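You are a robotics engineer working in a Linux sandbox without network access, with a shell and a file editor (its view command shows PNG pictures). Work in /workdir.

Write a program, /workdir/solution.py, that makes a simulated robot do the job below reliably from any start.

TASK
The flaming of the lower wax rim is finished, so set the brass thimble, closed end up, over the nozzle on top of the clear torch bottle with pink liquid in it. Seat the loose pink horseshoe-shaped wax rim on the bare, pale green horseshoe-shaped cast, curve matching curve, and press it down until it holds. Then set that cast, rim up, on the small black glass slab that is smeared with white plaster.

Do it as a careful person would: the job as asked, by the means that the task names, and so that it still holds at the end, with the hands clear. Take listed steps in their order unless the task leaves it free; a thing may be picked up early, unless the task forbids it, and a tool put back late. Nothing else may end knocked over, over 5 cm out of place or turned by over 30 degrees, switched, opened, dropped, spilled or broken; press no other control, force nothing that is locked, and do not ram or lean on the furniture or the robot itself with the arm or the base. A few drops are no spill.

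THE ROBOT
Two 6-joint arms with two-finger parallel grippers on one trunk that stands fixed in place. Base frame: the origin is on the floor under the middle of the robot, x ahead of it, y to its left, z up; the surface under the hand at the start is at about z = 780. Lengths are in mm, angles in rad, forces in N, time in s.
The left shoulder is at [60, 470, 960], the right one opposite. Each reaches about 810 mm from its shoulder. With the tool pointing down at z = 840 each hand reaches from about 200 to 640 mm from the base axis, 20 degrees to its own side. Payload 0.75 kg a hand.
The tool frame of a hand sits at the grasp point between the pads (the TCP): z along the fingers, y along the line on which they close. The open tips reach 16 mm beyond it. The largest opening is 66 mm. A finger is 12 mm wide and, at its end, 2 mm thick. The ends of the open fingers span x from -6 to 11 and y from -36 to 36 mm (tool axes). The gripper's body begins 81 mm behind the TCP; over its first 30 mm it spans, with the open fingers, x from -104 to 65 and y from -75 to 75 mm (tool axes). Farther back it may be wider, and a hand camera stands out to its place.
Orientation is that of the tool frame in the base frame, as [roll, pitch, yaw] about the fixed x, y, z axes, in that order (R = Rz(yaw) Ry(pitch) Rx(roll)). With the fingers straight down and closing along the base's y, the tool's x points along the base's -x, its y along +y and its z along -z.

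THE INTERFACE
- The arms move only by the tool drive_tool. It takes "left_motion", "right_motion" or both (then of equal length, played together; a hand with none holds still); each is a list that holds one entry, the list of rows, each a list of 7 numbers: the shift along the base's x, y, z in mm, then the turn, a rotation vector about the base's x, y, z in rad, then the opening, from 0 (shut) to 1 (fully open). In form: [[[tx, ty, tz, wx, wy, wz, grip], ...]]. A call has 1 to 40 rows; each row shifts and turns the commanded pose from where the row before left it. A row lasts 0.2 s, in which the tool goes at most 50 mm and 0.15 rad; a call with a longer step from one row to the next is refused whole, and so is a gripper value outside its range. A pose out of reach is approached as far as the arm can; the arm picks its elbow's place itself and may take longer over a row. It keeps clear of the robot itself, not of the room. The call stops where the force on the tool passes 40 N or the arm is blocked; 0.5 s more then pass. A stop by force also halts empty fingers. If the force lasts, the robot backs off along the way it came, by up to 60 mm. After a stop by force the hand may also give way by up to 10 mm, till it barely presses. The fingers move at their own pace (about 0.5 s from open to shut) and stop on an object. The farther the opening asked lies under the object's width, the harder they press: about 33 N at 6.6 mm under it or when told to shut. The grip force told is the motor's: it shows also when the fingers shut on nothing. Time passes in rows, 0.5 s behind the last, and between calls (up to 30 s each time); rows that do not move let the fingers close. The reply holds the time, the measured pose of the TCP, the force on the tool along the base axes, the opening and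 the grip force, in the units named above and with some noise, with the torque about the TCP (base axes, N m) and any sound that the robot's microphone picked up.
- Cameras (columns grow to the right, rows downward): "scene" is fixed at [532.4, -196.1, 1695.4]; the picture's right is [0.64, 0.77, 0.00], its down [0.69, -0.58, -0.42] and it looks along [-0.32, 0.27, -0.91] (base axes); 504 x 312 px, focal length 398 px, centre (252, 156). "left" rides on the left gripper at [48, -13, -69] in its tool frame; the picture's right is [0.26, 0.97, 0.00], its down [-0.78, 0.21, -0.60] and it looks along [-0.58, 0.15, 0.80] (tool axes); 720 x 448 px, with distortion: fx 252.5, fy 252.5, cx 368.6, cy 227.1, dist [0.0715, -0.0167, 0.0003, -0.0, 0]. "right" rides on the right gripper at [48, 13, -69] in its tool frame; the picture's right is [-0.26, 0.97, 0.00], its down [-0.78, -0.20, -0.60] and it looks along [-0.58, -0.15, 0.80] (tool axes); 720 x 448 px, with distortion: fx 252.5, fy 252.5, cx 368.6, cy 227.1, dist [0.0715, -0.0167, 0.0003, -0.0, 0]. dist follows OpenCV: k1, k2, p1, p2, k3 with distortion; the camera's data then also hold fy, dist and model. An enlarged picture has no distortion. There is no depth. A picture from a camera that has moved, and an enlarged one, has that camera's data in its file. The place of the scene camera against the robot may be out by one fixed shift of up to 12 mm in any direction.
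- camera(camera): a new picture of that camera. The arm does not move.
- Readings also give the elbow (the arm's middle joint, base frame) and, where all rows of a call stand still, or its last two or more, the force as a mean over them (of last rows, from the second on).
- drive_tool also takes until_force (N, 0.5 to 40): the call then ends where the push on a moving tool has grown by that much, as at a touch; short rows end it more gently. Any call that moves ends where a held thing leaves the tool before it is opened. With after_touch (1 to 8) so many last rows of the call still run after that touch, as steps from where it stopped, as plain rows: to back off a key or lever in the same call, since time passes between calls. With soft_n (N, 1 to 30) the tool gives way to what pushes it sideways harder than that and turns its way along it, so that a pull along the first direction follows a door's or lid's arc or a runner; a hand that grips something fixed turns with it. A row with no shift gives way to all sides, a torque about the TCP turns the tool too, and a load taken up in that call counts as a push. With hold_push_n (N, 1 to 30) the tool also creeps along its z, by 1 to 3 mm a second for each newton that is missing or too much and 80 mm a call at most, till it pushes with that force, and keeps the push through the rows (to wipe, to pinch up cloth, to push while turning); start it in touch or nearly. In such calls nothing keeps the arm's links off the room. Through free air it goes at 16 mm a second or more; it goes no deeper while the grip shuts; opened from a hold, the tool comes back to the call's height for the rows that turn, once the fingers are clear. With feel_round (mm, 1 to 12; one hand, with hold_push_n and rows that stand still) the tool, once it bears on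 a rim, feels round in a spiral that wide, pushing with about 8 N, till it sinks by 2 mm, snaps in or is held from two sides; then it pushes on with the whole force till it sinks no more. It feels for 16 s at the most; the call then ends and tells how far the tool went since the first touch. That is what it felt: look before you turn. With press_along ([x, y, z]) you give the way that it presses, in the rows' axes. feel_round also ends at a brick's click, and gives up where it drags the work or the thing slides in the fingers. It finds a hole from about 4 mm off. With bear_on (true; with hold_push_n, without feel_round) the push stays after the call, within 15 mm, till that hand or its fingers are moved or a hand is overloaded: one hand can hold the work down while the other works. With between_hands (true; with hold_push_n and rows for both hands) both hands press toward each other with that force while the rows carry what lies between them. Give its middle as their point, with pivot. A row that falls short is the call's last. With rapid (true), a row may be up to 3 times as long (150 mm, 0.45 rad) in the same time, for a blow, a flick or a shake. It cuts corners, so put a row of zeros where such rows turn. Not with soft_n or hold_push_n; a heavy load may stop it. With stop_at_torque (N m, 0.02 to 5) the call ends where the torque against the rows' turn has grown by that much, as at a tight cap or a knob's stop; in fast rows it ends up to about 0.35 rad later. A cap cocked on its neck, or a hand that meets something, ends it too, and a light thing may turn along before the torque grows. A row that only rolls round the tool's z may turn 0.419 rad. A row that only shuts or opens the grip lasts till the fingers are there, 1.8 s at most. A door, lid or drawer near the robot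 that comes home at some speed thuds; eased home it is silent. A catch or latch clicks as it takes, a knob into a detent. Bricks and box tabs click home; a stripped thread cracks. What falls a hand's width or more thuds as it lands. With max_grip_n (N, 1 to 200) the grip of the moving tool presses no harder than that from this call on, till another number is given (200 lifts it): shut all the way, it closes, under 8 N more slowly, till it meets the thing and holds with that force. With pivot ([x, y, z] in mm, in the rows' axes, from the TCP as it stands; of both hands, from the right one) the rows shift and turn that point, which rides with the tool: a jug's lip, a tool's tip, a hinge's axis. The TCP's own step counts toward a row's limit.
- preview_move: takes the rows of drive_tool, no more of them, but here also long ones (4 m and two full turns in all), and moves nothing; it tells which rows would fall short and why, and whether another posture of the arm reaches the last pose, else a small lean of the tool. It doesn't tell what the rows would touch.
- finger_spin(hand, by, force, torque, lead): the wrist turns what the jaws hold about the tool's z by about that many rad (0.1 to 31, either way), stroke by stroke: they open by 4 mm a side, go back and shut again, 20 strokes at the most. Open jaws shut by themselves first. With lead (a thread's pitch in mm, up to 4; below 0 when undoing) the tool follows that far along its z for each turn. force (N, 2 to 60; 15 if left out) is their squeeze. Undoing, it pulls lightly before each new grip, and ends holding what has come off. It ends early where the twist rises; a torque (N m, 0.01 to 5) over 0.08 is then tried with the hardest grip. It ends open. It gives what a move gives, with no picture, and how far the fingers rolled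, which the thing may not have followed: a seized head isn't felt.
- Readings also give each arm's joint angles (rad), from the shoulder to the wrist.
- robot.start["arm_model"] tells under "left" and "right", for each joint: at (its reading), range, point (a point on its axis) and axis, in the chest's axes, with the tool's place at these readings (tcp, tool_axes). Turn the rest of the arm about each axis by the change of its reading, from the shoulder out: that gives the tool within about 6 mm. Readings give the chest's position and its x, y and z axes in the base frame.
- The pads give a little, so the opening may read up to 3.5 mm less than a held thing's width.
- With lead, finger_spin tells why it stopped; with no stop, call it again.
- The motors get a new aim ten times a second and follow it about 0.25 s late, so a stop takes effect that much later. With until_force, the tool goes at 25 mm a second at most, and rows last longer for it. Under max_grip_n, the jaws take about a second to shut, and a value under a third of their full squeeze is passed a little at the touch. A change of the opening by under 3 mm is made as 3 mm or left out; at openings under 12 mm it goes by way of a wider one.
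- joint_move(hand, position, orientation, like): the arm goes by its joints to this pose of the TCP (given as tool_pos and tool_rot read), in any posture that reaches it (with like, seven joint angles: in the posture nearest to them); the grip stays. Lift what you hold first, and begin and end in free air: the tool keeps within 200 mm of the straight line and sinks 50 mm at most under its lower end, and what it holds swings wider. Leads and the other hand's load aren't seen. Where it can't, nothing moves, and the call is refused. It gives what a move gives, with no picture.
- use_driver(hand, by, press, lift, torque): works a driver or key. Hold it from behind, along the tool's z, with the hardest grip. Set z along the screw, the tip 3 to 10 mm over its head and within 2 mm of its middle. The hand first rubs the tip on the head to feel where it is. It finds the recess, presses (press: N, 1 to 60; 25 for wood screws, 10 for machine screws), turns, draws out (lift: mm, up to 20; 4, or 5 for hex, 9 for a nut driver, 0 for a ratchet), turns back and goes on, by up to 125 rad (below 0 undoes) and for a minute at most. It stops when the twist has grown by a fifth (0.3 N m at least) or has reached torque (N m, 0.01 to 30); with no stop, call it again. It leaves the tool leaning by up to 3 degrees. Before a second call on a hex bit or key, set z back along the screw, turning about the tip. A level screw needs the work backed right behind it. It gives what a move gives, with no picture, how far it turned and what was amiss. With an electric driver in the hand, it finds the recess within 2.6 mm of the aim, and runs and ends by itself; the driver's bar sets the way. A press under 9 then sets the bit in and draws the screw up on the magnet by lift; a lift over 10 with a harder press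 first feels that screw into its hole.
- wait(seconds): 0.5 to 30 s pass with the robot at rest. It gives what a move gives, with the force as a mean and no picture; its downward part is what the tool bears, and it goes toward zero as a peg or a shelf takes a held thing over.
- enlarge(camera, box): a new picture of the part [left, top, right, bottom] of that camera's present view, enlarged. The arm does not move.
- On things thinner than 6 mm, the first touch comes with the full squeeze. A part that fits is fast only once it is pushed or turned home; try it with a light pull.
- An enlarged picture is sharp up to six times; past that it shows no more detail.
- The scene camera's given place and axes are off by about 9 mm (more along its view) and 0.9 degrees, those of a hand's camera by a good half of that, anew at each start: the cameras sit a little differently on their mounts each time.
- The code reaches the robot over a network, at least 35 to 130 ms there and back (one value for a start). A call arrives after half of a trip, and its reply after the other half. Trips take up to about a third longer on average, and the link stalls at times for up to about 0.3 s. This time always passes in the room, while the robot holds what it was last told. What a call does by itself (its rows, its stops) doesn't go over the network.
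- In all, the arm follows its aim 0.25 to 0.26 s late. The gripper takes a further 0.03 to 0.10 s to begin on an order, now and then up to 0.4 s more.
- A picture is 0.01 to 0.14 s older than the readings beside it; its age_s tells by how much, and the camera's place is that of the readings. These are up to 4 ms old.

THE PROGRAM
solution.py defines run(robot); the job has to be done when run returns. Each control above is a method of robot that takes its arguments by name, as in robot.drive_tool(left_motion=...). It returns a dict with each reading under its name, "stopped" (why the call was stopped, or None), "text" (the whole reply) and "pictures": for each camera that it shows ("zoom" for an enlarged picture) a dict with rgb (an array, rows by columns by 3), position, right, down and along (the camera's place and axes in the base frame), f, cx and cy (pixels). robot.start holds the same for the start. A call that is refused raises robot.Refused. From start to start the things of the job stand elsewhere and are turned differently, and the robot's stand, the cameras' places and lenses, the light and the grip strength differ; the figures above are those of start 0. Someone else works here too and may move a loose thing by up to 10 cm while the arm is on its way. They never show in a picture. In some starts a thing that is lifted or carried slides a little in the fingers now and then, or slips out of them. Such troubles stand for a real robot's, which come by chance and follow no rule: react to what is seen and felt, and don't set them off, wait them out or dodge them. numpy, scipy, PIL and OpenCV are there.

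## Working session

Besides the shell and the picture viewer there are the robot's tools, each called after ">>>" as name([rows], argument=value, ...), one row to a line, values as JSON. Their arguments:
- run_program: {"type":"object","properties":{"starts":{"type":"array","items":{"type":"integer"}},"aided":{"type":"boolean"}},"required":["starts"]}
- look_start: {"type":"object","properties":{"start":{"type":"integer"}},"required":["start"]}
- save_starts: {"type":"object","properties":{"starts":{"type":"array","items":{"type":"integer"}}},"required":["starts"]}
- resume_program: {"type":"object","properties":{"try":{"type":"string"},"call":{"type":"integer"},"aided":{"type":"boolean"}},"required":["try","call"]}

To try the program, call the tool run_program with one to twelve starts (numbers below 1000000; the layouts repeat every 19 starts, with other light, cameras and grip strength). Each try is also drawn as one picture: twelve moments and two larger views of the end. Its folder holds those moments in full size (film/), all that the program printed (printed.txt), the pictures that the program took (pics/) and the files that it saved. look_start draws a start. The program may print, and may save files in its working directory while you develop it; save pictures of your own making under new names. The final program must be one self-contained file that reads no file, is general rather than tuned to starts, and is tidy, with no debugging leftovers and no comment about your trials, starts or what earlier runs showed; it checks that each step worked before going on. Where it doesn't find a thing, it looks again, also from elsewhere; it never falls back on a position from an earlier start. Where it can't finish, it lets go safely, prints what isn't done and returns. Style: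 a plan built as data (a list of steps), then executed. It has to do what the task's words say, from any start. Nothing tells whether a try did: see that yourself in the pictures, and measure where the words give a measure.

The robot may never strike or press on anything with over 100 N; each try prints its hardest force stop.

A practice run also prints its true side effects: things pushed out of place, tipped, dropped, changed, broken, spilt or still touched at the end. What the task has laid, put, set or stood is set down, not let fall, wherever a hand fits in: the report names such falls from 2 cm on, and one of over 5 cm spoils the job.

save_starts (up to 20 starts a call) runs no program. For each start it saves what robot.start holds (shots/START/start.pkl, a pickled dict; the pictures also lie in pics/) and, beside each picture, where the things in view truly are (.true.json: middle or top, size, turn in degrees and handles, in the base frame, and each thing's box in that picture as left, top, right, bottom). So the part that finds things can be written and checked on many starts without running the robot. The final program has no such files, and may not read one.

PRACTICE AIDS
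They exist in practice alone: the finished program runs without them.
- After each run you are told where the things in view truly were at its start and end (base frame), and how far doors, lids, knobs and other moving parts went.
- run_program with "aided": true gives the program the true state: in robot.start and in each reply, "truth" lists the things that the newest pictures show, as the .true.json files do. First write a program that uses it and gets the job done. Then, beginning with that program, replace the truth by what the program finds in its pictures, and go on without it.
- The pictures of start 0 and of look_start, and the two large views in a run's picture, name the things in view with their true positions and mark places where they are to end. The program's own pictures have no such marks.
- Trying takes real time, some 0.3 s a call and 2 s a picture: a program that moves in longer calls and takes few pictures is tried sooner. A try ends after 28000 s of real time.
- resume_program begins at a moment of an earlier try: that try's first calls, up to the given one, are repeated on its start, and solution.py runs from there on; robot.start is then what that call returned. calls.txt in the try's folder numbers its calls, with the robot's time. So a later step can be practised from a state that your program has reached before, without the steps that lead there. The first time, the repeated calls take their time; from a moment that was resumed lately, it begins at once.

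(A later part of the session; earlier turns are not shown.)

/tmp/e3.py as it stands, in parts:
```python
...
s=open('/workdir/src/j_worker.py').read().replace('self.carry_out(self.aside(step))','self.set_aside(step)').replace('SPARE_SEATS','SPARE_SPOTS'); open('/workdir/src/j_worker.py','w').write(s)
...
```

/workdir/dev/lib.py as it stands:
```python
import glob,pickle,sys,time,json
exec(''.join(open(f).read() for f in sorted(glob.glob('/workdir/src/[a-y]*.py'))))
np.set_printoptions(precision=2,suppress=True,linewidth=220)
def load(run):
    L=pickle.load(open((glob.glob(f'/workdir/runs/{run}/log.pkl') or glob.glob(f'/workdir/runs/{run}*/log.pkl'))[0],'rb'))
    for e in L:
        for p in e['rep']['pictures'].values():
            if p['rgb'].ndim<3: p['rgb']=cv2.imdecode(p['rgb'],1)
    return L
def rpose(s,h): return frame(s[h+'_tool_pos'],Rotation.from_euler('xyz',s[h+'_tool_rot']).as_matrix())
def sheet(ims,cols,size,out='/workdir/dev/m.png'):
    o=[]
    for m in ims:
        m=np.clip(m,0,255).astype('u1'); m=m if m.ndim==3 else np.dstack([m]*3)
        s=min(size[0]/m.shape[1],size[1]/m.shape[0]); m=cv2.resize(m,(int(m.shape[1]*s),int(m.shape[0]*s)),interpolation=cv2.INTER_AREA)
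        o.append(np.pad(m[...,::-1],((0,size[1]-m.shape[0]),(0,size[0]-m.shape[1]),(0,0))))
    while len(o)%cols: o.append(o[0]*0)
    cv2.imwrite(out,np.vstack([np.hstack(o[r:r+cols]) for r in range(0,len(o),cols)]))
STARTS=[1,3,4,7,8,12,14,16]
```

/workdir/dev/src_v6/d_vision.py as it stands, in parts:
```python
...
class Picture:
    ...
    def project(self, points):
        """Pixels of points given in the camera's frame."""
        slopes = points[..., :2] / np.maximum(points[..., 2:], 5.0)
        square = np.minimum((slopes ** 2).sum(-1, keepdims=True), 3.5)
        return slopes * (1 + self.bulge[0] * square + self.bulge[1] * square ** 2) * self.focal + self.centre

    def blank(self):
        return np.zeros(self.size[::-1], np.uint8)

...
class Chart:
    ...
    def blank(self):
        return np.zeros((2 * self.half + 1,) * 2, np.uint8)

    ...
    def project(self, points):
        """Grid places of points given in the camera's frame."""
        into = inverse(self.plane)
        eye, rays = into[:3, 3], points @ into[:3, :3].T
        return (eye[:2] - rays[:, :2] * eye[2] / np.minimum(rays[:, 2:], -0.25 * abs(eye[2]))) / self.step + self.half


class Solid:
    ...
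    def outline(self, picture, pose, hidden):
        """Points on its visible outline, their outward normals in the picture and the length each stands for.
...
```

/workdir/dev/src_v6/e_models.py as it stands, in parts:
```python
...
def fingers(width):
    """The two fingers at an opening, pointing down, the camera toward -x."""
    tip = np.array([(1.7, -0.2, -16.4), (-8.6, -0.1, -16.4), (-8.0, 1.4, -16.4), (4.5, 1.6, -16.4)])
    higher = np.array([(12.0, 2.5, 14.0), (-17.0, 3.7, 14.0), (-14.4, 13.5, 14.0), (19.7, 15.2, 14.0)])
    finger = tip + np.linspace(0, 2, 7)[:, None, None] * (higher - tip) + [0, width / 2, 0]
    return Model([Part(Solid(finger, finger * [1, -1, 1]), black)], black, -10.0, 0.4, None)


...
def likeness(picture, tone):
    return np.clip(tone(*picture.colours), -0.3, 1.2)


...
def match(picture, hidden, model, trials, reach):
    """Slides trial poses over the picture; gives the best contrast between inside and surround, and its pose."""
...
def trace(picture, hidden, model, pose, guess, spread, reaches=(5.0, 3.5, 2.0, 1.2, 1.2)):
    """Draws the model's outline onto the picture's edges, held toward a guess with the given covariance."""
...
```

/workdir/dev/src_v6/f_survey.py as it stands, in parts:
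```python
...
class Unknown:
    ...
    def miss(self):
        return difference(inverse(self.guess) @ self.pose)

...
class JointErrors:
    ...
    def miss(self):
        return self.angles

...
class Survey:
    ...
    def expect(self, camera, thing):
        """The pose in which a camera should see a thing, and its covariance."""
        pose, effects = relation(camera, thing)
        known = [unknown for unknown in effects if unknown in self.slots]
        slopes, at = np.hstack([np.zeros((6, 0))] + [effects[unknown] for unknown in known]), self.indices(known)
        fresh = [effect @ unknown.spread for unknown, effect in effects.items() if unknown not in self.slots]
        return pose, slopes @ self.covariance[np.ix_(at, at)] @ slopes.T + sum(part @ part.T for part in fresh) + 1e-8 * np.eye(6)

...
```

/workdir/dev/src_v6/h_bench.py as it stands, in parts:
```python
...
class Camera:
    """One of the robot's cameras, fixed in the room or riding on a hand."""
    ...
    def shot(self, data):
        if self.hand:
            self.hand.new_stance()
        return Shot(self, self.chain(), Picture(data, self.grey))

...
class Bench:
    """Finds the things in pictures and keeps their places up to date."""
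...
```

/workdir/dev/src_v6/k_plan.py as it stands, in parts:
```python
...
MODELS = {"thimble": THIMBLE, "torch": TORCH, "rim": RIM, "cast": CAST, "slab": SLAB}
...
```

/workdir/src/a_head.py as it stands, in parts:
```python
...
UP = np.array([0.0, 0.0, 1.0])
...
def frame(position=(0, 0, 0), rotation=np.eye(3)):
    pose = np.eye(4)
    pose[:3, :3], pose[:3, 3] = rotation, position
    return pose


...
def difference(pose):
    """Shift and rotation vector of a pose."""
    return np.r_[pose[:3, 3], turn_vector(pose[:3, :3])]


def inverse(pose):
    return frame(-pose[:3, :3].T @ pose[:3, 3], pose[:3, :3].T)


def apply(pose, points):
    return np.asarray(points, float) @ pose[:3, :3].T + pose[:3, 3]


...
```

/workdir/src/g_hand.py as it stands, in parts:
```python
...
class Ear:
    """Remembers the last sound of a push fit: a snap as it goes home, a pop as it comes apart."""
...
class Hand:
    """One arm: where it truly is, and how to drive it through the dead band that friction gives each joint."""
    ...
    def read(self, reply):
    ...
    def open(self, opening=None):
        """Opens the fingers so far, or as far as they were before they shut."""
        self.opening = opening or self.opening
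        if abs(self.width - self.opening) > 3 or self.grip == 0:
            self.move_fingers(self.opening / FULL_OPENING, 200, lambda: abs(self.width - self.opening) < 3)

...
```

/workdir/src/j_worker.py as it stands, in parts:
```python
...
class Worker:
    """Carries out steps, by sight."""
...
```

```bash
cd /workdir; grep -v "follow\|align" runs/035_start133/dev.txt | sed -n '1,30p' | cut -c1-170; echo; grep -v "follow\|align" runs/035_start138/dev.txt | sed -n '1,36p' | cut -c1-170; grep -h fingers runs/028*/dev.txt runs/034*/dev.txt runs/035*/dev.txt | awk '{print $4, $6}' | sort -n | head -8
```

```text
[0] fingers left 0.78 475.34 1.60
[0] fingers right 0.64 561.72 1.85
[0] candidate thimble left 0.58 0.98 [ 350.6 -232.1]
[1] accept v001 thimble left merit 1.00 con 0.00 ag 1.00 len 239 sur 0.35 at [ 344.6 -229.8  797. ] yaw -1.7 tilt 0.0
[1] accept v002 thimble right merit 0.97 con 0.89 ag 0.97 len 195 sur 2.13 at [ 321.4 -224.4  797. ] yaw -4.9 tilt 0.1
[1] accept v003 thimble scene merit 0.89 con 0.00 ag 0.89 len 193 sur 2.44 at [ 322.5 -218.   797. ] yaw -4.7 tilt 0.0
[1] candidate torch scene 0.06 0.51 [351.1  21.2]
[1] candidate torch scene 0.04 0.43 [442.   92.9]
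[1] candidate torch scene 0.02 0.28 [ 329.8 -208.2]
[1] candidate rim right 0.43 0.84 [348.6  28.1]
[2] accept v004 rim right merit 0.94 con 0.00 ag 0.94 len 406 sur 1.65 at [350.8  20.6 790.4] yaw -91.4 tilt 0.1
[2] reject v005 rim left merit 0.41 con 0.00 ag 0.41 len 545
[2] accept v006 rim scene merit 0.69 con 0.00 ag 0.69 len 522 sur 2.37 at [348.5  19.7 790.4] yaw -90.7 tilt 0.1
[2] candidate cast left 0.48 0.90 [288.4 143.8]
[3] accept v007 cast left merit 1.00 con 0.00 ag 1.00 len 315 sur 0.62 at [287.2 142.2 790.5] yaw -13.3 tilt 0.0
[3] accept v008 cast right merit 0.85 con 0.27 ag 0.85 len 103 sur 2.55 at [294.3 142.6 790.5] yaw -14.7 tilt 0.0
[3] accept v009 cast scene merit 0.71 con 0.00 ag 0.71 len 463 sur 2.84 at [292.8 140.9 790.6] yaw -14.5 tilt 0.1
[3] candidate slab left 0.55 0.96 [474.9  76.7]
[4] accept v010 slab left merit 0.97 con 0.00 ag 0.97 len 717 sur 1.91 at [476.2  76.7 782.5] yaw 143.8 tilt 0.1
[4] accept v011 slab right merit 0.88 con 0.00 ag 0.88 len 346 sur 1.72 at [477.4  77.5 782.4] yaw 144.0 tilt 0.1
[4] accept v012 slab scene merit 0.95 con 0.00 ag 0.95 len 765 sur 2.08 at [476.6  76.3 782.5] yaw 144.0 tilt 0.2
[7] candidate torch scene 0.06 0.51 [352.    8.2]
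[7] candidate torch scene 0.02 0.28 [ 333.9 -222.1]
[7] candidate torch left 0.01 0.22 [276.8 133.9]
[10] candidate torch scene 0.06 0.50 [352.8   8.2]
[10] candidate torch scene 0.02 0.28 [ 333.9 -222.1]
[10] candidate torch scene 0.01 0.24 [551.2 -60.8]
[10] route right 0 75.00 100.00 100.00
[11] route left 0 75.00 100.00 100.00
[14] candidate torch left 0.15 0.78 [466.  -71.2]

[0] fingers left 0.50 616.40 2.67
[0] fingers right 0.81 519.26 1.97
[0] candidate thimble scene 0.52 0.97 [238.  -83.4]
[1] accept v001 thimble scene merit 0.99 con 0.00 ag 0.99 len 168 sur 1.07 at [238.7 -78.4 797. ] yaw 1.4 tilt 0.0
[1] reject v002 thimble left merit 0.00 con 0.00 ag 0.00 len 0
[1] accept v003 thimble right merit 0.84 con 0.57 ag 0.84 len 228 sur 2.77 at [239.5 -85.9 797. ] yaw 8.8 tilt 0.0
[1] candidate torch scene 0.45 0.87 [457.5 -89.2]
[2] accept v004 torch scene merit 0.97 con 0.00 ag 0.97 len 746 sur 2.49 at [455.3 -77.4 843. ] yaw -2.3 tilt 0.2
[2] accept v005 torch left merit 0.46 con 0.32 ag 0.46 len 488 sur 2.44 at [458.8 -80.  843. ] yaw -3.6 tilt 0.3
[2] accept v006 torch right merit 0.80 con 0.54 ag 0.80 len 913 sur 3.43 at [464.6 -71.  843. ] yaw -2.5 tilt 0.3
[2] candidate rim right 0.28 0.69 [340.7  69.2]
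[3] accept v007 rim right merit 1.00 con 0.00 ag 1.00 len 409 sur 0.70 at [341.3  71.5 790.4] yaw -89.4 tilt 0.0
[3] reject v008 rim left merit 0.01 con 0.05 ag 0.01 len 359
[3] accept v009 rim scene merit 0.70 con 0.50 ag 0.70 len 574 sur 2.56 at [344.   68.7 790.6] yaw -89.2 tilt 0.1
[3] candidate cast right 0.52 0.93 [283.6 266. ]
[4] accept v010 cast right merit 0.94 con 0.00 ag 0.94 len 280 sur 2.46 at [285.2 270.4 790.4] yaw -82.1 tilt 0.2
[4] reject v011 cast left merit 0.05 con 0.00 ag 0.12 len 20
[4] accept v012 cast scene merit 0.87 con 0.00 ag 0.87 len 354 sur 1.97 at [282.8 272.  790.4] yaw -82.0 tilt 0.2
[4] candidate slab left 0.53 0.94 [479.1 113.2]
[5] accept v013 slab left merit 0.96 con 0.00 ag 0.96 len 564 sur 1.00 at [477.3 111.6 782.5] yaw 29.3 tilt 0.0
[5] reject v014 slab right merit 0.45 con 0.00 ag 0.45 len 48
[5] reject v015 slab scene merit 0.45 con 0.14 ag 0.45 len 764
[5] grasp 0.38 ('right', 66.0, array([-20.4,   8.8, -52.5]))
[5] view thimble [0. 0. 0.] 193.98 214.42
[5] route left 0 75.00 100.00 100.00
[6] route right 0 22.75 100.00 47.75
[8] accept v016 thimble right merit 1.00 con 0.00 ag 1.00 len 184 sur 3.65 at [247.7 -63.7 797. ] yaw 13.1 tilt 0.1
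[10] accept v017 thimble right merit 0.98 con 0.00 ag 0.98 len 187 sur 2.61 at [247.5 -62.3 797. ] yaw 12.7 tilt 0.1
[12] accept v018 thimble right merit 1.00 con 0.00 ag 1.00 len 164 sur 2.49 at [246.4 -61.8 797. ] yaw 12.3 tilt 0.1
[14] accept v019 thimble right merit 1.00 con 0.00 ag 1.00 len 163 sur 2.11 at [246.2 -61.6 797. ] yaw 12.8 tilt 0.1
[15] width 28.20 25.40
[17] accept v020 thimble right merit 1.00 con 0.00 ag 1.00 len 92 sur 0.77 at [245.3 -60.8 820.4] yaw 11.8 tilt 1.8 rel [ 5.6  0.4 25.9] miss [-0.7 -0.1 -0.5 -1.4 -1.  -0
[17] view torch [0. 0. 0.] 729.68 811.12
[17] route right 989.43 1.38 22.99 24.49
[19] accept v021 thimble right merit 0.96 con 0.00 ag 0.96 len 103 sur 1.77 at [461.5 -61.  975.2] yaw -107.1 tilt 1.2 rel [ 5.4  0.4 26.4] miss [-1.   0.1 -0.9 -1.2 -0.5
[19] accept v022 torch right merit 0.94 con 0.69 ag 0.94 len 654 sur 3.40 at [465.7 -65.  842.6] yaw -1.5 tilt 0.2
fingers the
0.23 4.04
0.49 2.53
0.50 2.67
0.50 3.41
0.53 3.28
0.61 1.98
0.61 2.79
```

```bash
cd /workdir; grep  "\] fingers" runs/02[4-8]*/dev.txt runs/034*/dev.txt runs/035*/dev.txt | awk '{print $4, $3, $6, $1}' | sort -n | head -12; grep "\] fingers" runs/02[4-8]*/dev.txt runs/034*/dev.txt runs/035*/dev.txt | wc -l
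cat > dev/t_fing.py <<'EOF'
from lib import *
import lib
lib.LOG=lambda *a:None
class Fake:
    def __init__(s,start): s.start=start
ims=[]
for a in sys.argv[1:]:
    run,side=a.split(':'); L=load(run); w=Worker(Fake(L[0]['rep']),MODELS); sh=[s for s in w.first_shots if s.camera.name==side][0]; c=sh.camera
    im=L[0]['rep']['pictures'][side]['rgb'].copy(); im=np.clip(im*1.6,0,255).astype('u1')
    pose=inverse(c.mount.pose)@c.fingers.pose
    X,n,l=fingers(66).parts[0].solid.outline(sh.picture,pose,sh.picture.blank())
    for u in sh.picture.project(apply(pose,X)): cv2.circle(im,tuple(u.round().astype(int)),1,(255,255,0),-1)
    print(a,c.mount.miss()*[1,1,1,57,57,57]); ims.append(im[150:448,130:600])
sheet(ims,3,(470,298),'/tmp/a.png')
EOF
```

```text
0.23 left 4.04 runs/034_start155/dev.txt:[0]
0.23 right 5.24 runs/024_start2/dev.txt:[0]
0.23 right 5.24 runs/025_start2/dev.txt:[0]
0.35 left 3.70 runs/024_start21/dev.txt:[0]
0.35 left 3.70 runs/025_start21/dev.txt:[0]
0.49 left 2.53 runs/028_start120/dev.txt:[0]
0.50 left 2.67 runs/035_start138/dev.txt:[0]
0.50 left 3.41 runs/034_start136/dev.txt:[0]
0.53 left 2.89 runs/026_start22/dev.txt:[0]
0.53 left 2.89 runs/027_start22/dev.txt:[0]
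0.53 left 3.28 runs/028_start121/dev.txt:[0]
0.60 right 1.82 runs/025_start28/dev.txt:[0]
136
```

```bash
cd /workdir/dev; export OMP_NUM_THREADS=1; python3 t_fing.py 034_start155:left 025_start2:right 025_start21:left 028_start120:left 035_start138:left 035_start133:right
```

```text
034_start155:left [0. 0. 0. 0. 0. 0.]
025_start2:right [0. 0. 0. 0. 0. 0.]
025_start21:left [0. 0. 0. 0. 0. 0.]
028_start120:left [0. 0. 0. 0. 0. 0.]
035_start138:left [ 0.62  6.35  2.24 -0.18  0.03 -0.49]
035_start133:right [ 2.18  4.37  3.85 -0.1   0.15 -0.01]
```

View /tmp/a.png

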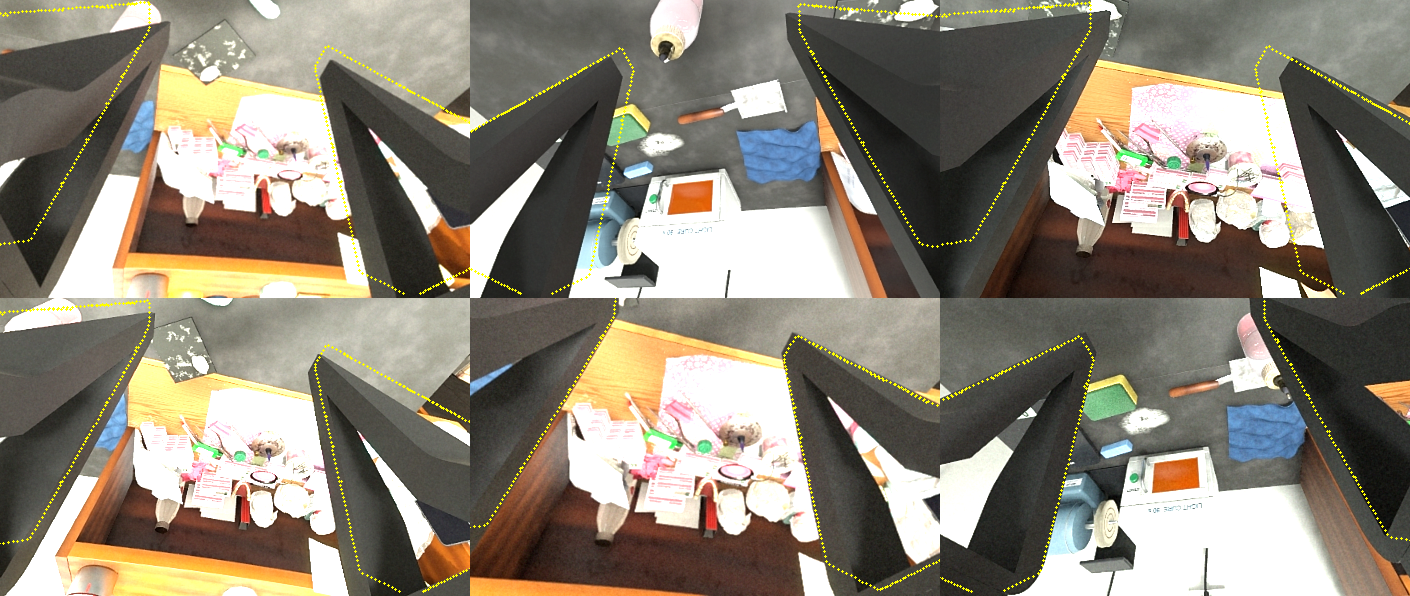

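```bash
cd /workdir/dev; export OMP_NUM_THREADS=1; cat > t_fing2.py <<'EOF'
from lib import *
import lib
lib.LOG=lambda *a:None
class Fake:
    def __init__(s,start): s.start=start
ims=[]
for a in sys.argv[1:]:
    run,side=a.split(':'); L=load(run); r=Fake(L[0]['rep']); h=Hand(r,side,Ear()); c=Camera(r,side,h); sh=c.shot(r.start['pictures'][side]); b=Bench([])
    model=fingers(66); guess,spread=b.survey.expect([c.mount],[c.fingers])
    trials = [frame(UP * depth) @ guess for depth in (0, -3, 3, -6, 6, -9, 9, -12, 12, -16, 16)]
    sc,pose=match(sh.picture,sh.picture.blank(),model,trials,18.); fit=trace(sh.picture,sh.picture.blank(),model,pose,guess,spread)
    print(a,round(sc,2),(pose-guess)[:3,3],(fit.pose-guess)[:3,3],round(fit.agreement,2),c.grey)
    im=np.clip(likeness(sh.picture,black)*170+50,0,255).astype('u1'); im=np.dstack([im]*3)
    for p,col in ((pose,(0,255,0)),(fit.pose,(255,0,0))):
        X,n,l=model.parts[0].solid.outline(sh.picture,p,sh.picture.blank())
        for u in sh.picture.project(apply(p,X)): cv2.circle(im,tuple(u.round().astype(int)),1,col,-1)
    ims.append(im)
sheet(ims,2,(720,448),'/tmp/a.png')
EOF
python3 t_fing2.py 034_start155:left 025_start2:right 025_start21:left 028_start120:left
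```

```text
034_start155:left 0.82 [ 9.16  7.54 11.61] [ 7.42  6.01 14.28] 0.23 [113.89 111.68 101.48]
025_start2:right 0.69 [-6.39  8.84 -2.44] [-3.92  5.91 -1.28] 0.25 [95.19 94.43 91.11]
025_start21:left 0.79 [11.91  6.26  1.64] [9.82 4.12 1.51] 0.35 [95.45 97.47 91.74]
028_start120:left 0.78 [-2.3   6.99  5.19] [-0.91  4.12  4.2 ] 0.4 [119.66 118.03 109.28]
```

View /tmp/a.png

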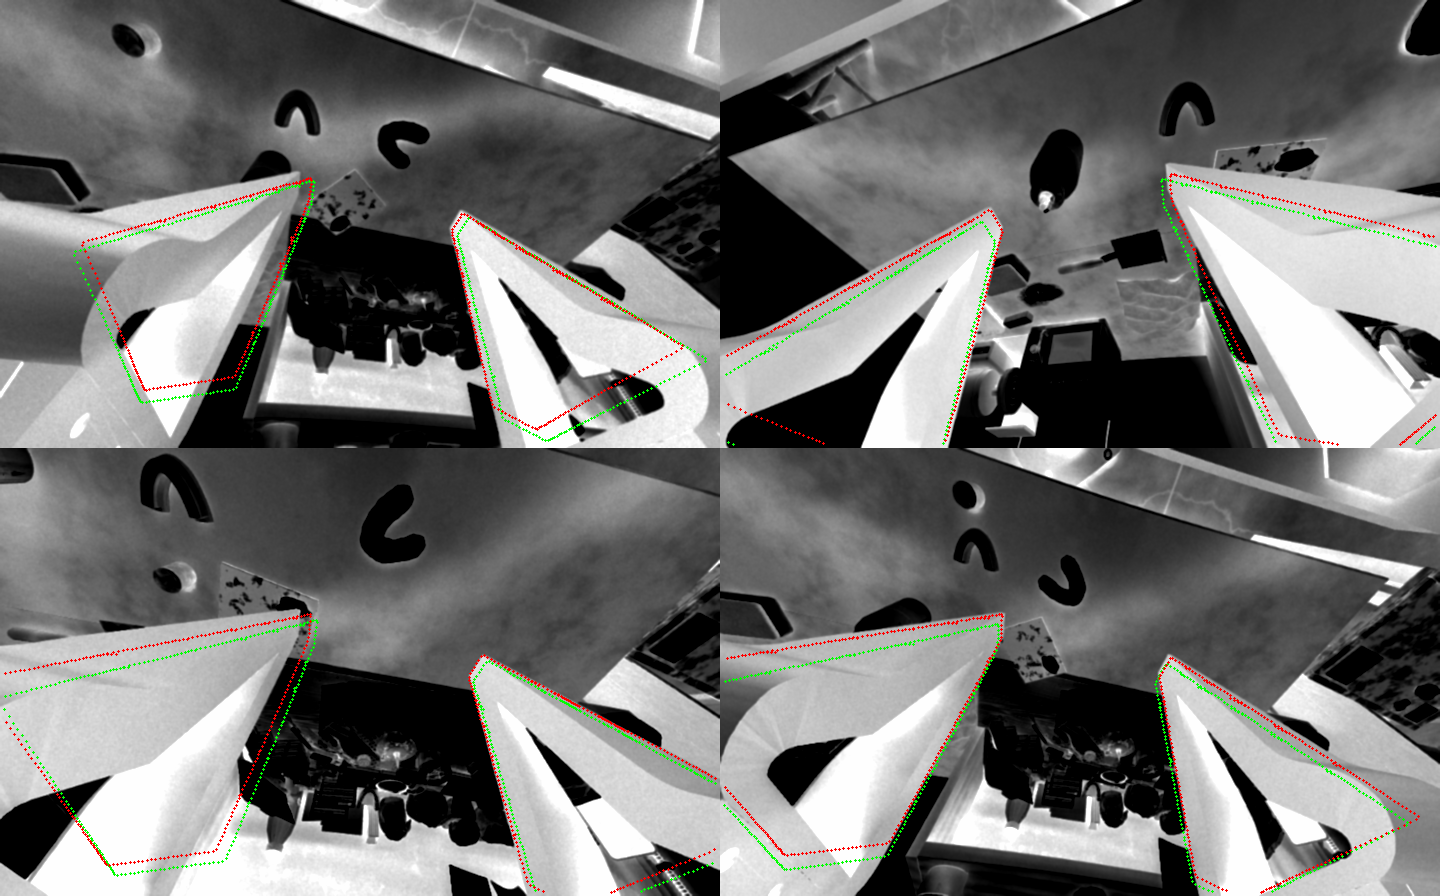

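```bash
cd /workdir/dev; export OMP_NUM_THREADS=1; cat > t_fing3.py <<'EOF'
from lib import *
import lib,os
lib.LOG=lambda *a:None
class Fake:
    def __init__(s,start): s.start=start
if not os.path.exists('starts.pkl'):
    S={}
    for f in sorted(glob.glob('/workdir/runs/*/log.pkl')):
        n=int(f.split('_start')[1].split('/')[0].split('_')[0])
        if n in S: continue
        r=pickle.load(open(f,'rb'))[0]['rep']
        if r.get('clock',0)>0 or 'arm_model' not in r: continue
        for p in r['pictures'].values():
            if p['rgb'].ndim<3: p['rgb']=cv2.imdecode(p['rgb'],1)
        S[n]=r
    for f in glob.glob('/workdir/shots/*/start.pkl'): S.setdefault(int(f.split('/')[-2]),pickle.load(open(f,'rb')))
    pickle.dump(S,open('starts.pkl','wb'))
S=pickle.load(open('starts.pkl','rb')); print(len(S))
res=[];tt=np.zeros(3)
for n,st in sorted(S.items()):
  for side in ('left','right'):
    r=Fake(st); h=Hand(r,side,Ear()); c=Camera(r,side,h); sh=c.shot(st['pictures'][side]); b=Bench([]); P=sh.picture
    model=fingers(66); guess,spread=b.survey.expect([c.mount],[c.fingers])
    t=time.time(); trials = [frame(UP * depth) @ guess for depth in (0, -3, 3, -6, 6, -9, 9, -12, 12, -16, 16)]
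    sc,pose=match(P,P.blank(),model,trials,18.); f0=trace(P,P.blank(),model,pose,guess,spread); tt[0]+=time.time()-t
    t=time.time(); f1=max((trace(P,P.blank(),model,frame(UP*d)@guess,guess,spread,(9,7,5,3.5,2,1.2,1.2)) for d in (0,-6,6,12,-12)),key=lambda f:f.agreement); tt[1]+=time.time()-t
    t=time.time(); f2=max((trace(P,P.blank(),model,p,guess,spread,(8,8,5,5,3.5,2,1.2,1.2)) for p in (guess,pose)),key=lambda f:f.agreement); tt[2]+=time.time()-t
    res.append([f.agreement for f in (f0,f1,f2)]); best=max((f0,f1,f2),key=lambda f:f.agreement)
    e=[np.linalg.norm(apply(f.pose,(0,0,-11))-apply(best.pose,(0,0,-11))) for f in (f0,f1,f2)]
    if min(res[-1])<0.6 or max(e)>1: print(n,side,np.array(res[-1]),np.array(e),(best.pose-guess)[:3,3])
res=np.array(res); print(np.percentile(res,[0,2,5,10,50],axis=0),tt/len(res))
EOF
python3 t_fing3.py
```

```text
66
0 left [0.75 0.8  0.8 ] [1.04 0.42 0.  ] [ -3.07   0.13 -10.85]
0 right [0.67 0.73 0.7 ] [7.85 0.   6.61] [ 2.93 -0.9  -2.83]
2 left [0.83 0.83 0.82] [1.32 0.   1.99] [-2.59 -2.79 -9.84]
2 right [0.25 0.82 0.82] [3.09 0.   0.08] [-4.33  2.89 -0.52]
4 left [0.73 0.72 0.73] [0.49 1.75 0.  ] [ 0.71  3.42 -4.86]
4 right [0.85 0.85 0.84] [0.   1.19 0.86] [-1.56  0.6  -7.42]
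5 left [0.69 0.74 0.69] [5.45 0.   5.29] [ 3.94 -3.61  1.82]
5 right [0.8  0.9  0.85] [3.31 0.   1.97] [-0.07  3.62 -5.8 ]
6 left [0.69 0.72 0.69] [5.44 0.   5.43] [-1.44 -1.46  8.82]
6 right [0.68 0.68 0.68] [0.01 0.   1.5 ] [-2.77 -0.53  5.22]
7 right [0.66 0.6  0.78] [1.1  1.87 0.  ] [-1.8  -6.12 -6.51]
8 left [0.7  0.72 0.71] [1.38 0.   0.22] [ 1.04 -1.45 -0.49]
8 right [0.64 0.61 0.64] [0.21 2.53 0.  ] [ 0.31 -2.68 15.91]
9 left [0.67 0.68 0.66] [3.02 0.   3.04] [3.96 4.26 8.34]
9 right [0.66 0.67 0.66] [2.19 0.   2.45] [-2.22 -0.03  9.77]
10 left [0.72 0.74 0.72] [5.52 0.   5.53] [ 1.89 -3.92  4.58]
10 right [0.42 0.71 0.7 ] [4.4  0.   0.18] [ 3.61  3.78 11.52]
11 right [0.7  0.74 0.7 ] [5.68 0.   5.52] [2.55 4.09 1.15]
12 right [0.77 0.79 0.79] [2.26 0.   0.  ] [-3.1   1.46  0.05]
13 left [0.69 0.76 0.76] [1.21 0.   0.03] [-0.04 -1.83 -3.61]
14 left [0.68 0.68 0.67] [0.48 0.   2.98] [-4.48  2.   -3.56]
16 left [0.59 0.7  0.63] [5.82 0.   5.85] [0.05 0.37 8.76]
17 right [0.64 0.69 0.73] [1.34 0.87 0.  ] [-0.61 -5.33  0.33]
18 left [0.65 0.71 0.75] [2.64 5.64 0.  ] [ 10.44   0.03 -13.29]
19 left [0.83 0.82 0.81] [0.   1.11 1.35] [ 0.2   0.36 -7.23]
20 left [0.63 0.67 0.67] [2.33 0.41 0.  ] [ 2.77 -1.48  3.34]
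21 left [0.35 0.73 0.69] [12.53  0.    8.69] [ 4.79  4.64 -9.97]
21 right [0.78 0.79 0.78] [1.16 0.   0.1 ] [ 3.03  0.03 -1.66]
22 left [0.52 0.68 0.67] [3.11 0.   0.91] [ 5.95  3.43 -4.66]
22 right [0.75 0.79 0.79] [1.67 0.   0.07] [-0.88 -3.03  0.11]
23 right [0.66 0.68 0.67] [6.23 0.   6.39] [-5.57  3.18  1.5 ]
24 right [0.66 0.68 0.68] [6.32 0.   5.55] [-2.74  0.66  3.15]
25 left [0.63 0.65 0.63] [3.08 0.   2.92] [ 3.88 -2.23  8.8 ]
25 right [0.73 0.83 0.79] [3.28 0.   1.64] [-2.05  1.06 -5.54]
26 left [0.76 0.77 0.77] [3.57 0.03 0.  ] [ 3.67 -0.17  0.05]
26 right [0.7  0.77 0.73] [3.81 0.   1.65] [ 1.63 -0.37  5.41]
27 left [0.71 0.72 0.72] [4.79 0.   4.58] [-2.79 -2.69  7.64]
28 right [0.6  0.87 0.77] [8.59 0.   4.58] [-4.62  3.61 -4.93]
29 left [0.72 0.73 0.72] [2.01 0.   0.58] [ 1.58 -2.   -5.54]
29 right [0.66 0.69 0.69] [1.02 1.24 0.  ] [-1.82  0.36  8.19]
114 right [0.83 0.81 0.8 ] [0.   2.11 2.14] [-4.44  1.19 -5.94]
115 left [0.64 0.71 0.68] [4.02 0.   0.8 ] [ 2.58 -4.11  2.11]
115 right [0.83 0.84 0.84] [6.98 0.02 0.  ] [ 5.28 -3.69 -5.47]
116 right [0.86 0.83 0.83] [0.   2.17 1.46] [ 5.55  4.35 -6.31]
117 left [0.78 0.78 0.77] [1.01 0.   0.19] [ 1.54 -0.04 -7.42]
120 left [0.4  0.7  0.63] [5.48 0.   4.86] [-0.78  1.43  8.96]
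123 left [0.76 0.77 0.77] [4.44 0.   0.02] [ 3.9  -1.03  0.89]
124 right [0.67 0.69 0.67] [3.92 0.   3.76] [-0.21  0.16 11.6 ]
125 right [0.75 0.78 0.78] [1.63 0.   0.  ] [ 0.72  0.86 -0.17]
126 right [0.59 0.66 0.69] [2.15 0.33 0.  ] [-3.06 -4.29  6.72]
127 right [0.7  0.79 0.71] [6.12 0.   6.29] [-1.02 -4.58 -8.16]
128 left [0.79 0.82 0.82] [1.13 0.   0.33] [-0.84  1.31 -4.63]
128 right [0.71 0.78 0.74] [7.24 0.   9.3 ] [-0.27  4.   -3.13]
129 right [0.74 0.75 0.74] [6.53 0.   6.51] [-3.23 -0.81 -2.75]
130 left [0.67 0.7  0.7 ] [3.74 0.   0.3 ] [0.61 1.15 5.65]
130 right [0.7  0.73 0.7 ] [3.42 0.   1.3 ] [-2.64 -1.98  6.45]
131 left [0.7  0.72 0.73] [1.27 0.15 0.  ] [ 5.25  1.82 -0.05]
131 right [0.78 0.77 0.76] [0.   1.02 0.59] [ 2.62  0.07 -3.34]
132 left [0.65 0.73 0.74] [2.06 0.07 0.  ] [ 2.36  2.88 -2.45]
132 right [0.66 0.75 0.75] [3.83 0.   0.09] [-1.79 -0.78 -1.53]
133 right [0.64 0.64 0.65] [1.45 1.09 0.  ] [-2.46 -5.08 -2.86]
136 left [0.5  0.6  0.58] [5.32 0.   4.56] [ 7.71  0.63 10.79]
138 left [0.5  0.51 0.76] [2.04 1.96 0.  ] [-0.48 -7.49 -0.95]
139 right [0.75 0.84 0.79] [2.58 0.   0.73] [-2.54  4.5  -2.18]
140 right [0.76 0.83 0.81] [3.62 0.   2.09] [-6.01  4.79 -2.39]
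141 left [0.61 0.71 0.71] [1.63 0.   0.12] [ 0.41 -1.8   4.45]
141 right [0.75 0.8  0.78] [2.05 0.   1.07] [ 3.1   0.09 -3.56]
142 left [0.78 0.79 0.77] [0.3  0.   1.01] [-0.49 -3.82 -6.53]
142 right [0.67 0.68 0.67] [2.43 0.   2.54] [-3.36 -0.78  9.06]
145 right [0.65 0.77 0.77] [1.64 0.83 0.  ] [ 1.96 -0.8  -4.21]
146 right [0.76 0.78 0.78] [1.23 0.   0.07] [ 2.08 -1.05 -1.49]
155 left [0.23 0.65 0.63] [13.72  0.    2.4 ] [2.91 6.27 1.33]
159 left [0.89 0.88 0.9 ] [0.44 1.   0.  ] [  3.83  -1.02 -10.53]
164 right [0.75 0.79 0.79] [2.47 0.   0.04] [0.42 2.55 0.33]
174 right [0.71 0.77 0.71] [5.02 0.   5.01] [-0.79 -4.45  5.46]
183 left [0.69 0.73 0.69] [5.26 0.   5.27] [-1.09 -1.07  8.25]
[[0.23 0.51 0.58]
 [0.38 0.61 0.62]
 [0.51 0.64 0.64]
 [0.61 0.67 0.67]
 [0.72 0.75 0.75]] [0.04 0.05 0.02]
```

```bash
cd /workdir/dev; export OMP_NUM_THREADS=1; cat > t_fing4.py <<'EOF'
from lib import *
import lib
lib.LOG=lambda *a:None
class Fake:
    def __init__(s,start): s.start=start
S=pickle.load(open('starts.pkl','rb')); ims=[]
for a in sys.argv[1:]:
    n,side=a.split(':'); st=S[int(n)]
    r=Fake(st); h=Hand(r,side,Ear()); c=Camera(r,side,h); sh=c.shot(st['pictures'][side]); b=Bench([]); P=sh.picture
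    model=fingers(66); guess,spread=b.survey.expect([c.mount],[c.fingers])
    trials = [frame(UP * depth) @ guess for depth in (0, -3, 3, -6, 6, -9, 9, -12, 12, -16, 16)]
    sc,pose=match(P,P.blank(),model,trials,18.); f0=trace(P,P.blank(),model,pose,guess,spread)
    f1=max((trace(P,P.blank(),model,frame(UP*d)@guess,guess,spread,(9,7,5,3.5,2,1.2,1.2)) for d in (0,-6,6,12,-12)),key=lambda f:f.agreement)
    print(a,*[difference(inverse(guess)@f.pose)*[1,1,1,57,57,57] for f in (f0,f1)], c.mount.pose[:3,3], P.focal)
    im=np.clip(255*(st['pictures'][side]['rgb']/255.)**0.5,0,255).astype('u1')
    for p,col in ((f0.pose,(255,0,0)),(f1.pose,(0,255,0))):
        X,n,l=model.parts[0].solid.outline(sh.picture,p,sh.picture.blank())
        for u in sh.picture.project(apply(p,X))[::2]: cv2.circle(im,tuple(u.round().astype(int)),1,col,-1)
    ims.append(im)
sheet(ims,2,(720,448),'/tmp/a.png')
EOF
python3 t_fing4.py 0:right 5:left 128:right 183:left
```

```text
0:right [ 0.85  0.25 -4.96 -0.29 -0.34 -0.02] [-1.59  3.45  1.73  0.08 -0.26 -0.87] [ 47.52  11.39 -67.96] [252.5 252.5]
5:left [-3.53  2.98  1.76  0.4   0.15 -0.26] [-2.75  3.34 -3.62  0.17  0.02 -0.25] [ 46.66 -11.69 -68.29] [252.5 252.5]
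128:right [ 3.36 -3.6  -1.32 -0.28 -0.24  0.32] [ 1.22 -0.61  4.89 -0.01 -0.21 -0.59] [ 47.48  11.53 -68.02] [252.5 252.5]
183:left [ 3.3  -0.37 -2.09  0.29 -0.07 -0.41] [ 4.2  -0.02 -7.26  0.27 -0.13 -0.42] [ 46.89 -11.98 -68.58] [252.5 252.5]
```

View /tmp/a.png

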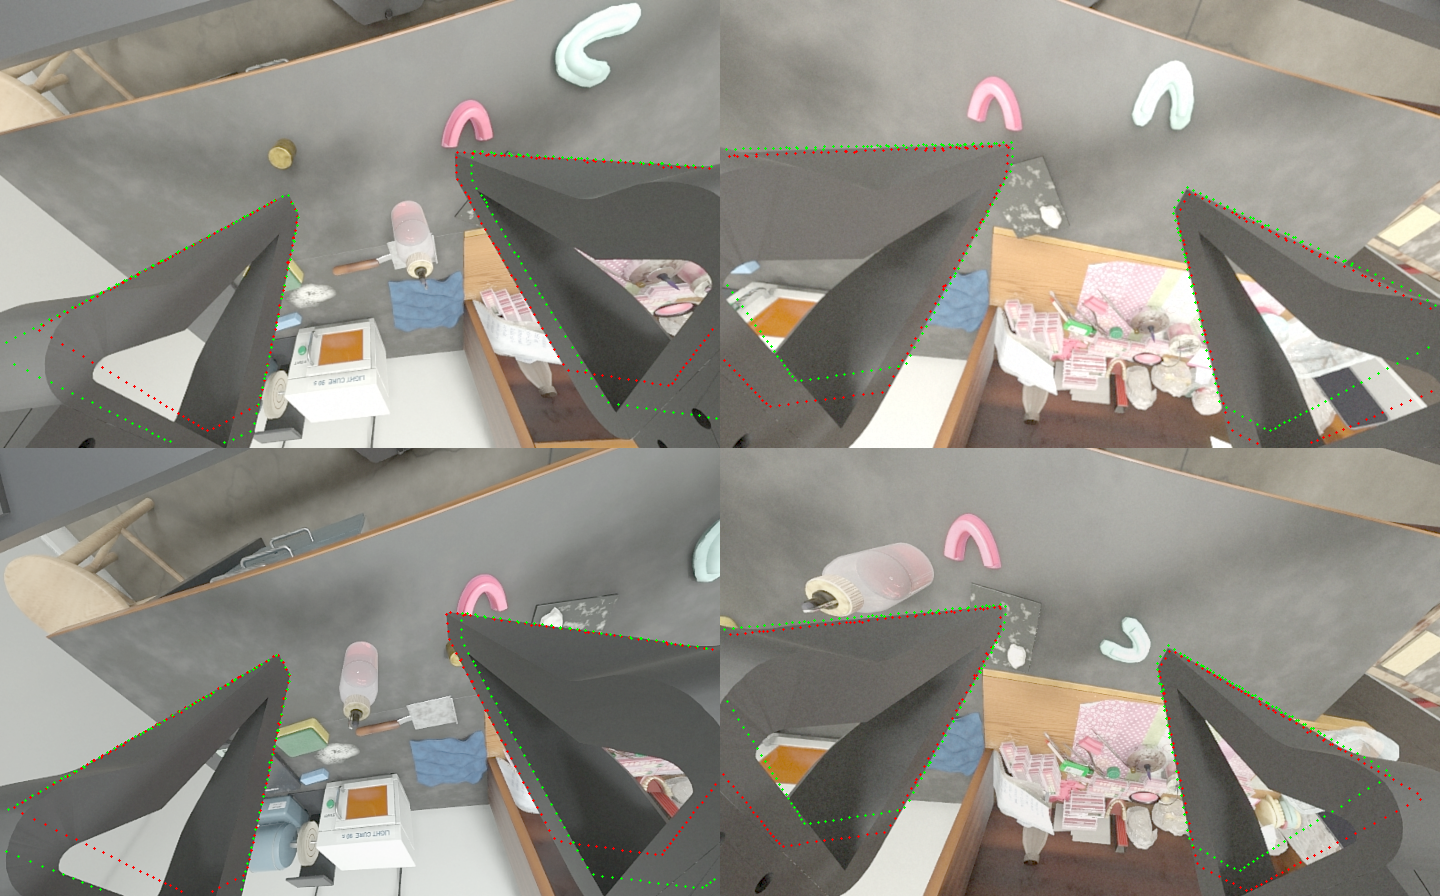

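```bash
cd /workdir/dev; export OMP_NUM_THREADS=1; python3 - <<'EOF'
s=open('t_fing4.py').read()
s=s[:s.index("    im=np.clip(255*")]+'''    im=np.clip(255*(st['pictures'][side]['rgb']/255.)**0.5,0,255).astype('u1'); k=6; im=cv2.resize(im,None,fx=k,fy=k,interpolation=cv2.INTER_CUBIC)
    for p,col in ((f0.pose,(255,0,0)),(f1.pose,(0,255,0))):
        X,n,l=model.parts[0].solid.outline(sh.picture,p,sh.picture.blank())
        for u in sh.picture.project(apply(p,X)): cv2.circle(im,tuple(((u+.5)*k).round().astype(int)),3,col,-1)
    for y in (33,-33):
        u=(P.project(apply(f0.pose,np.array([[-3,y*1.1,-10.]])))[0]*k).astype(int); ims.append(im[u[1]-170:u[1]+170,u[0]-170:u[0]+170])
sheet(ims,4,(340,340),'/tmp/a.png')
'''
open('t_fing5.py','w').write(s)
EOF
python3 t_fing5.py 0:right 5:left 128:right 183:left 6:left 23:right
```

```text
0:right [ 0.85  0.25 -4.96 -0.29 -0.34 -0.02] [-1.59  3.45  1.73  0.08 -0.26 -0.87] [ 47.52  11.39 -67.96] [252.5 252.5]
5:left [-3.53  2.98  1.76  0.4   0.15 -0.26] [-2.75  3.34 -3.62  0.17  0.02 -0.25] [ 46.66 -11.69 -68.29] [252.5 252.5]
128:right [ 3.36 -3.6  -1.32 -0.28 -0.24  0.32] [ 1.22 -0.61  4.89 -0.01 -0.21 -0.59] [ 47.48  11.53 -68.02] [252.5 252.5]
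183:left [ 3.3  -0.37 -2.09  0.29 -0.07 -0.41] [ 4.2  -0.02 -7.26  0.27 -0.13 -0.42] [ 46.89 -11.98 -68.58] [252.5 252.5]
6:left [ 3.4  -0.63 -2.59  0.17  0.13 -0.26] [ 4.34 -0.32 -7.94  0.17  0.13 -0.24] [ 47.06 -11.87 -68.74] [252.5 252.5]
23:right [ 3.61 -8.97 -4.64 -0.32  0.06 -0.01] [ 1.91 -6.27  0.69 -0.08  0.02 -0.78] [ 47.73  11.51 -68.02] [252.5 252.5]
```

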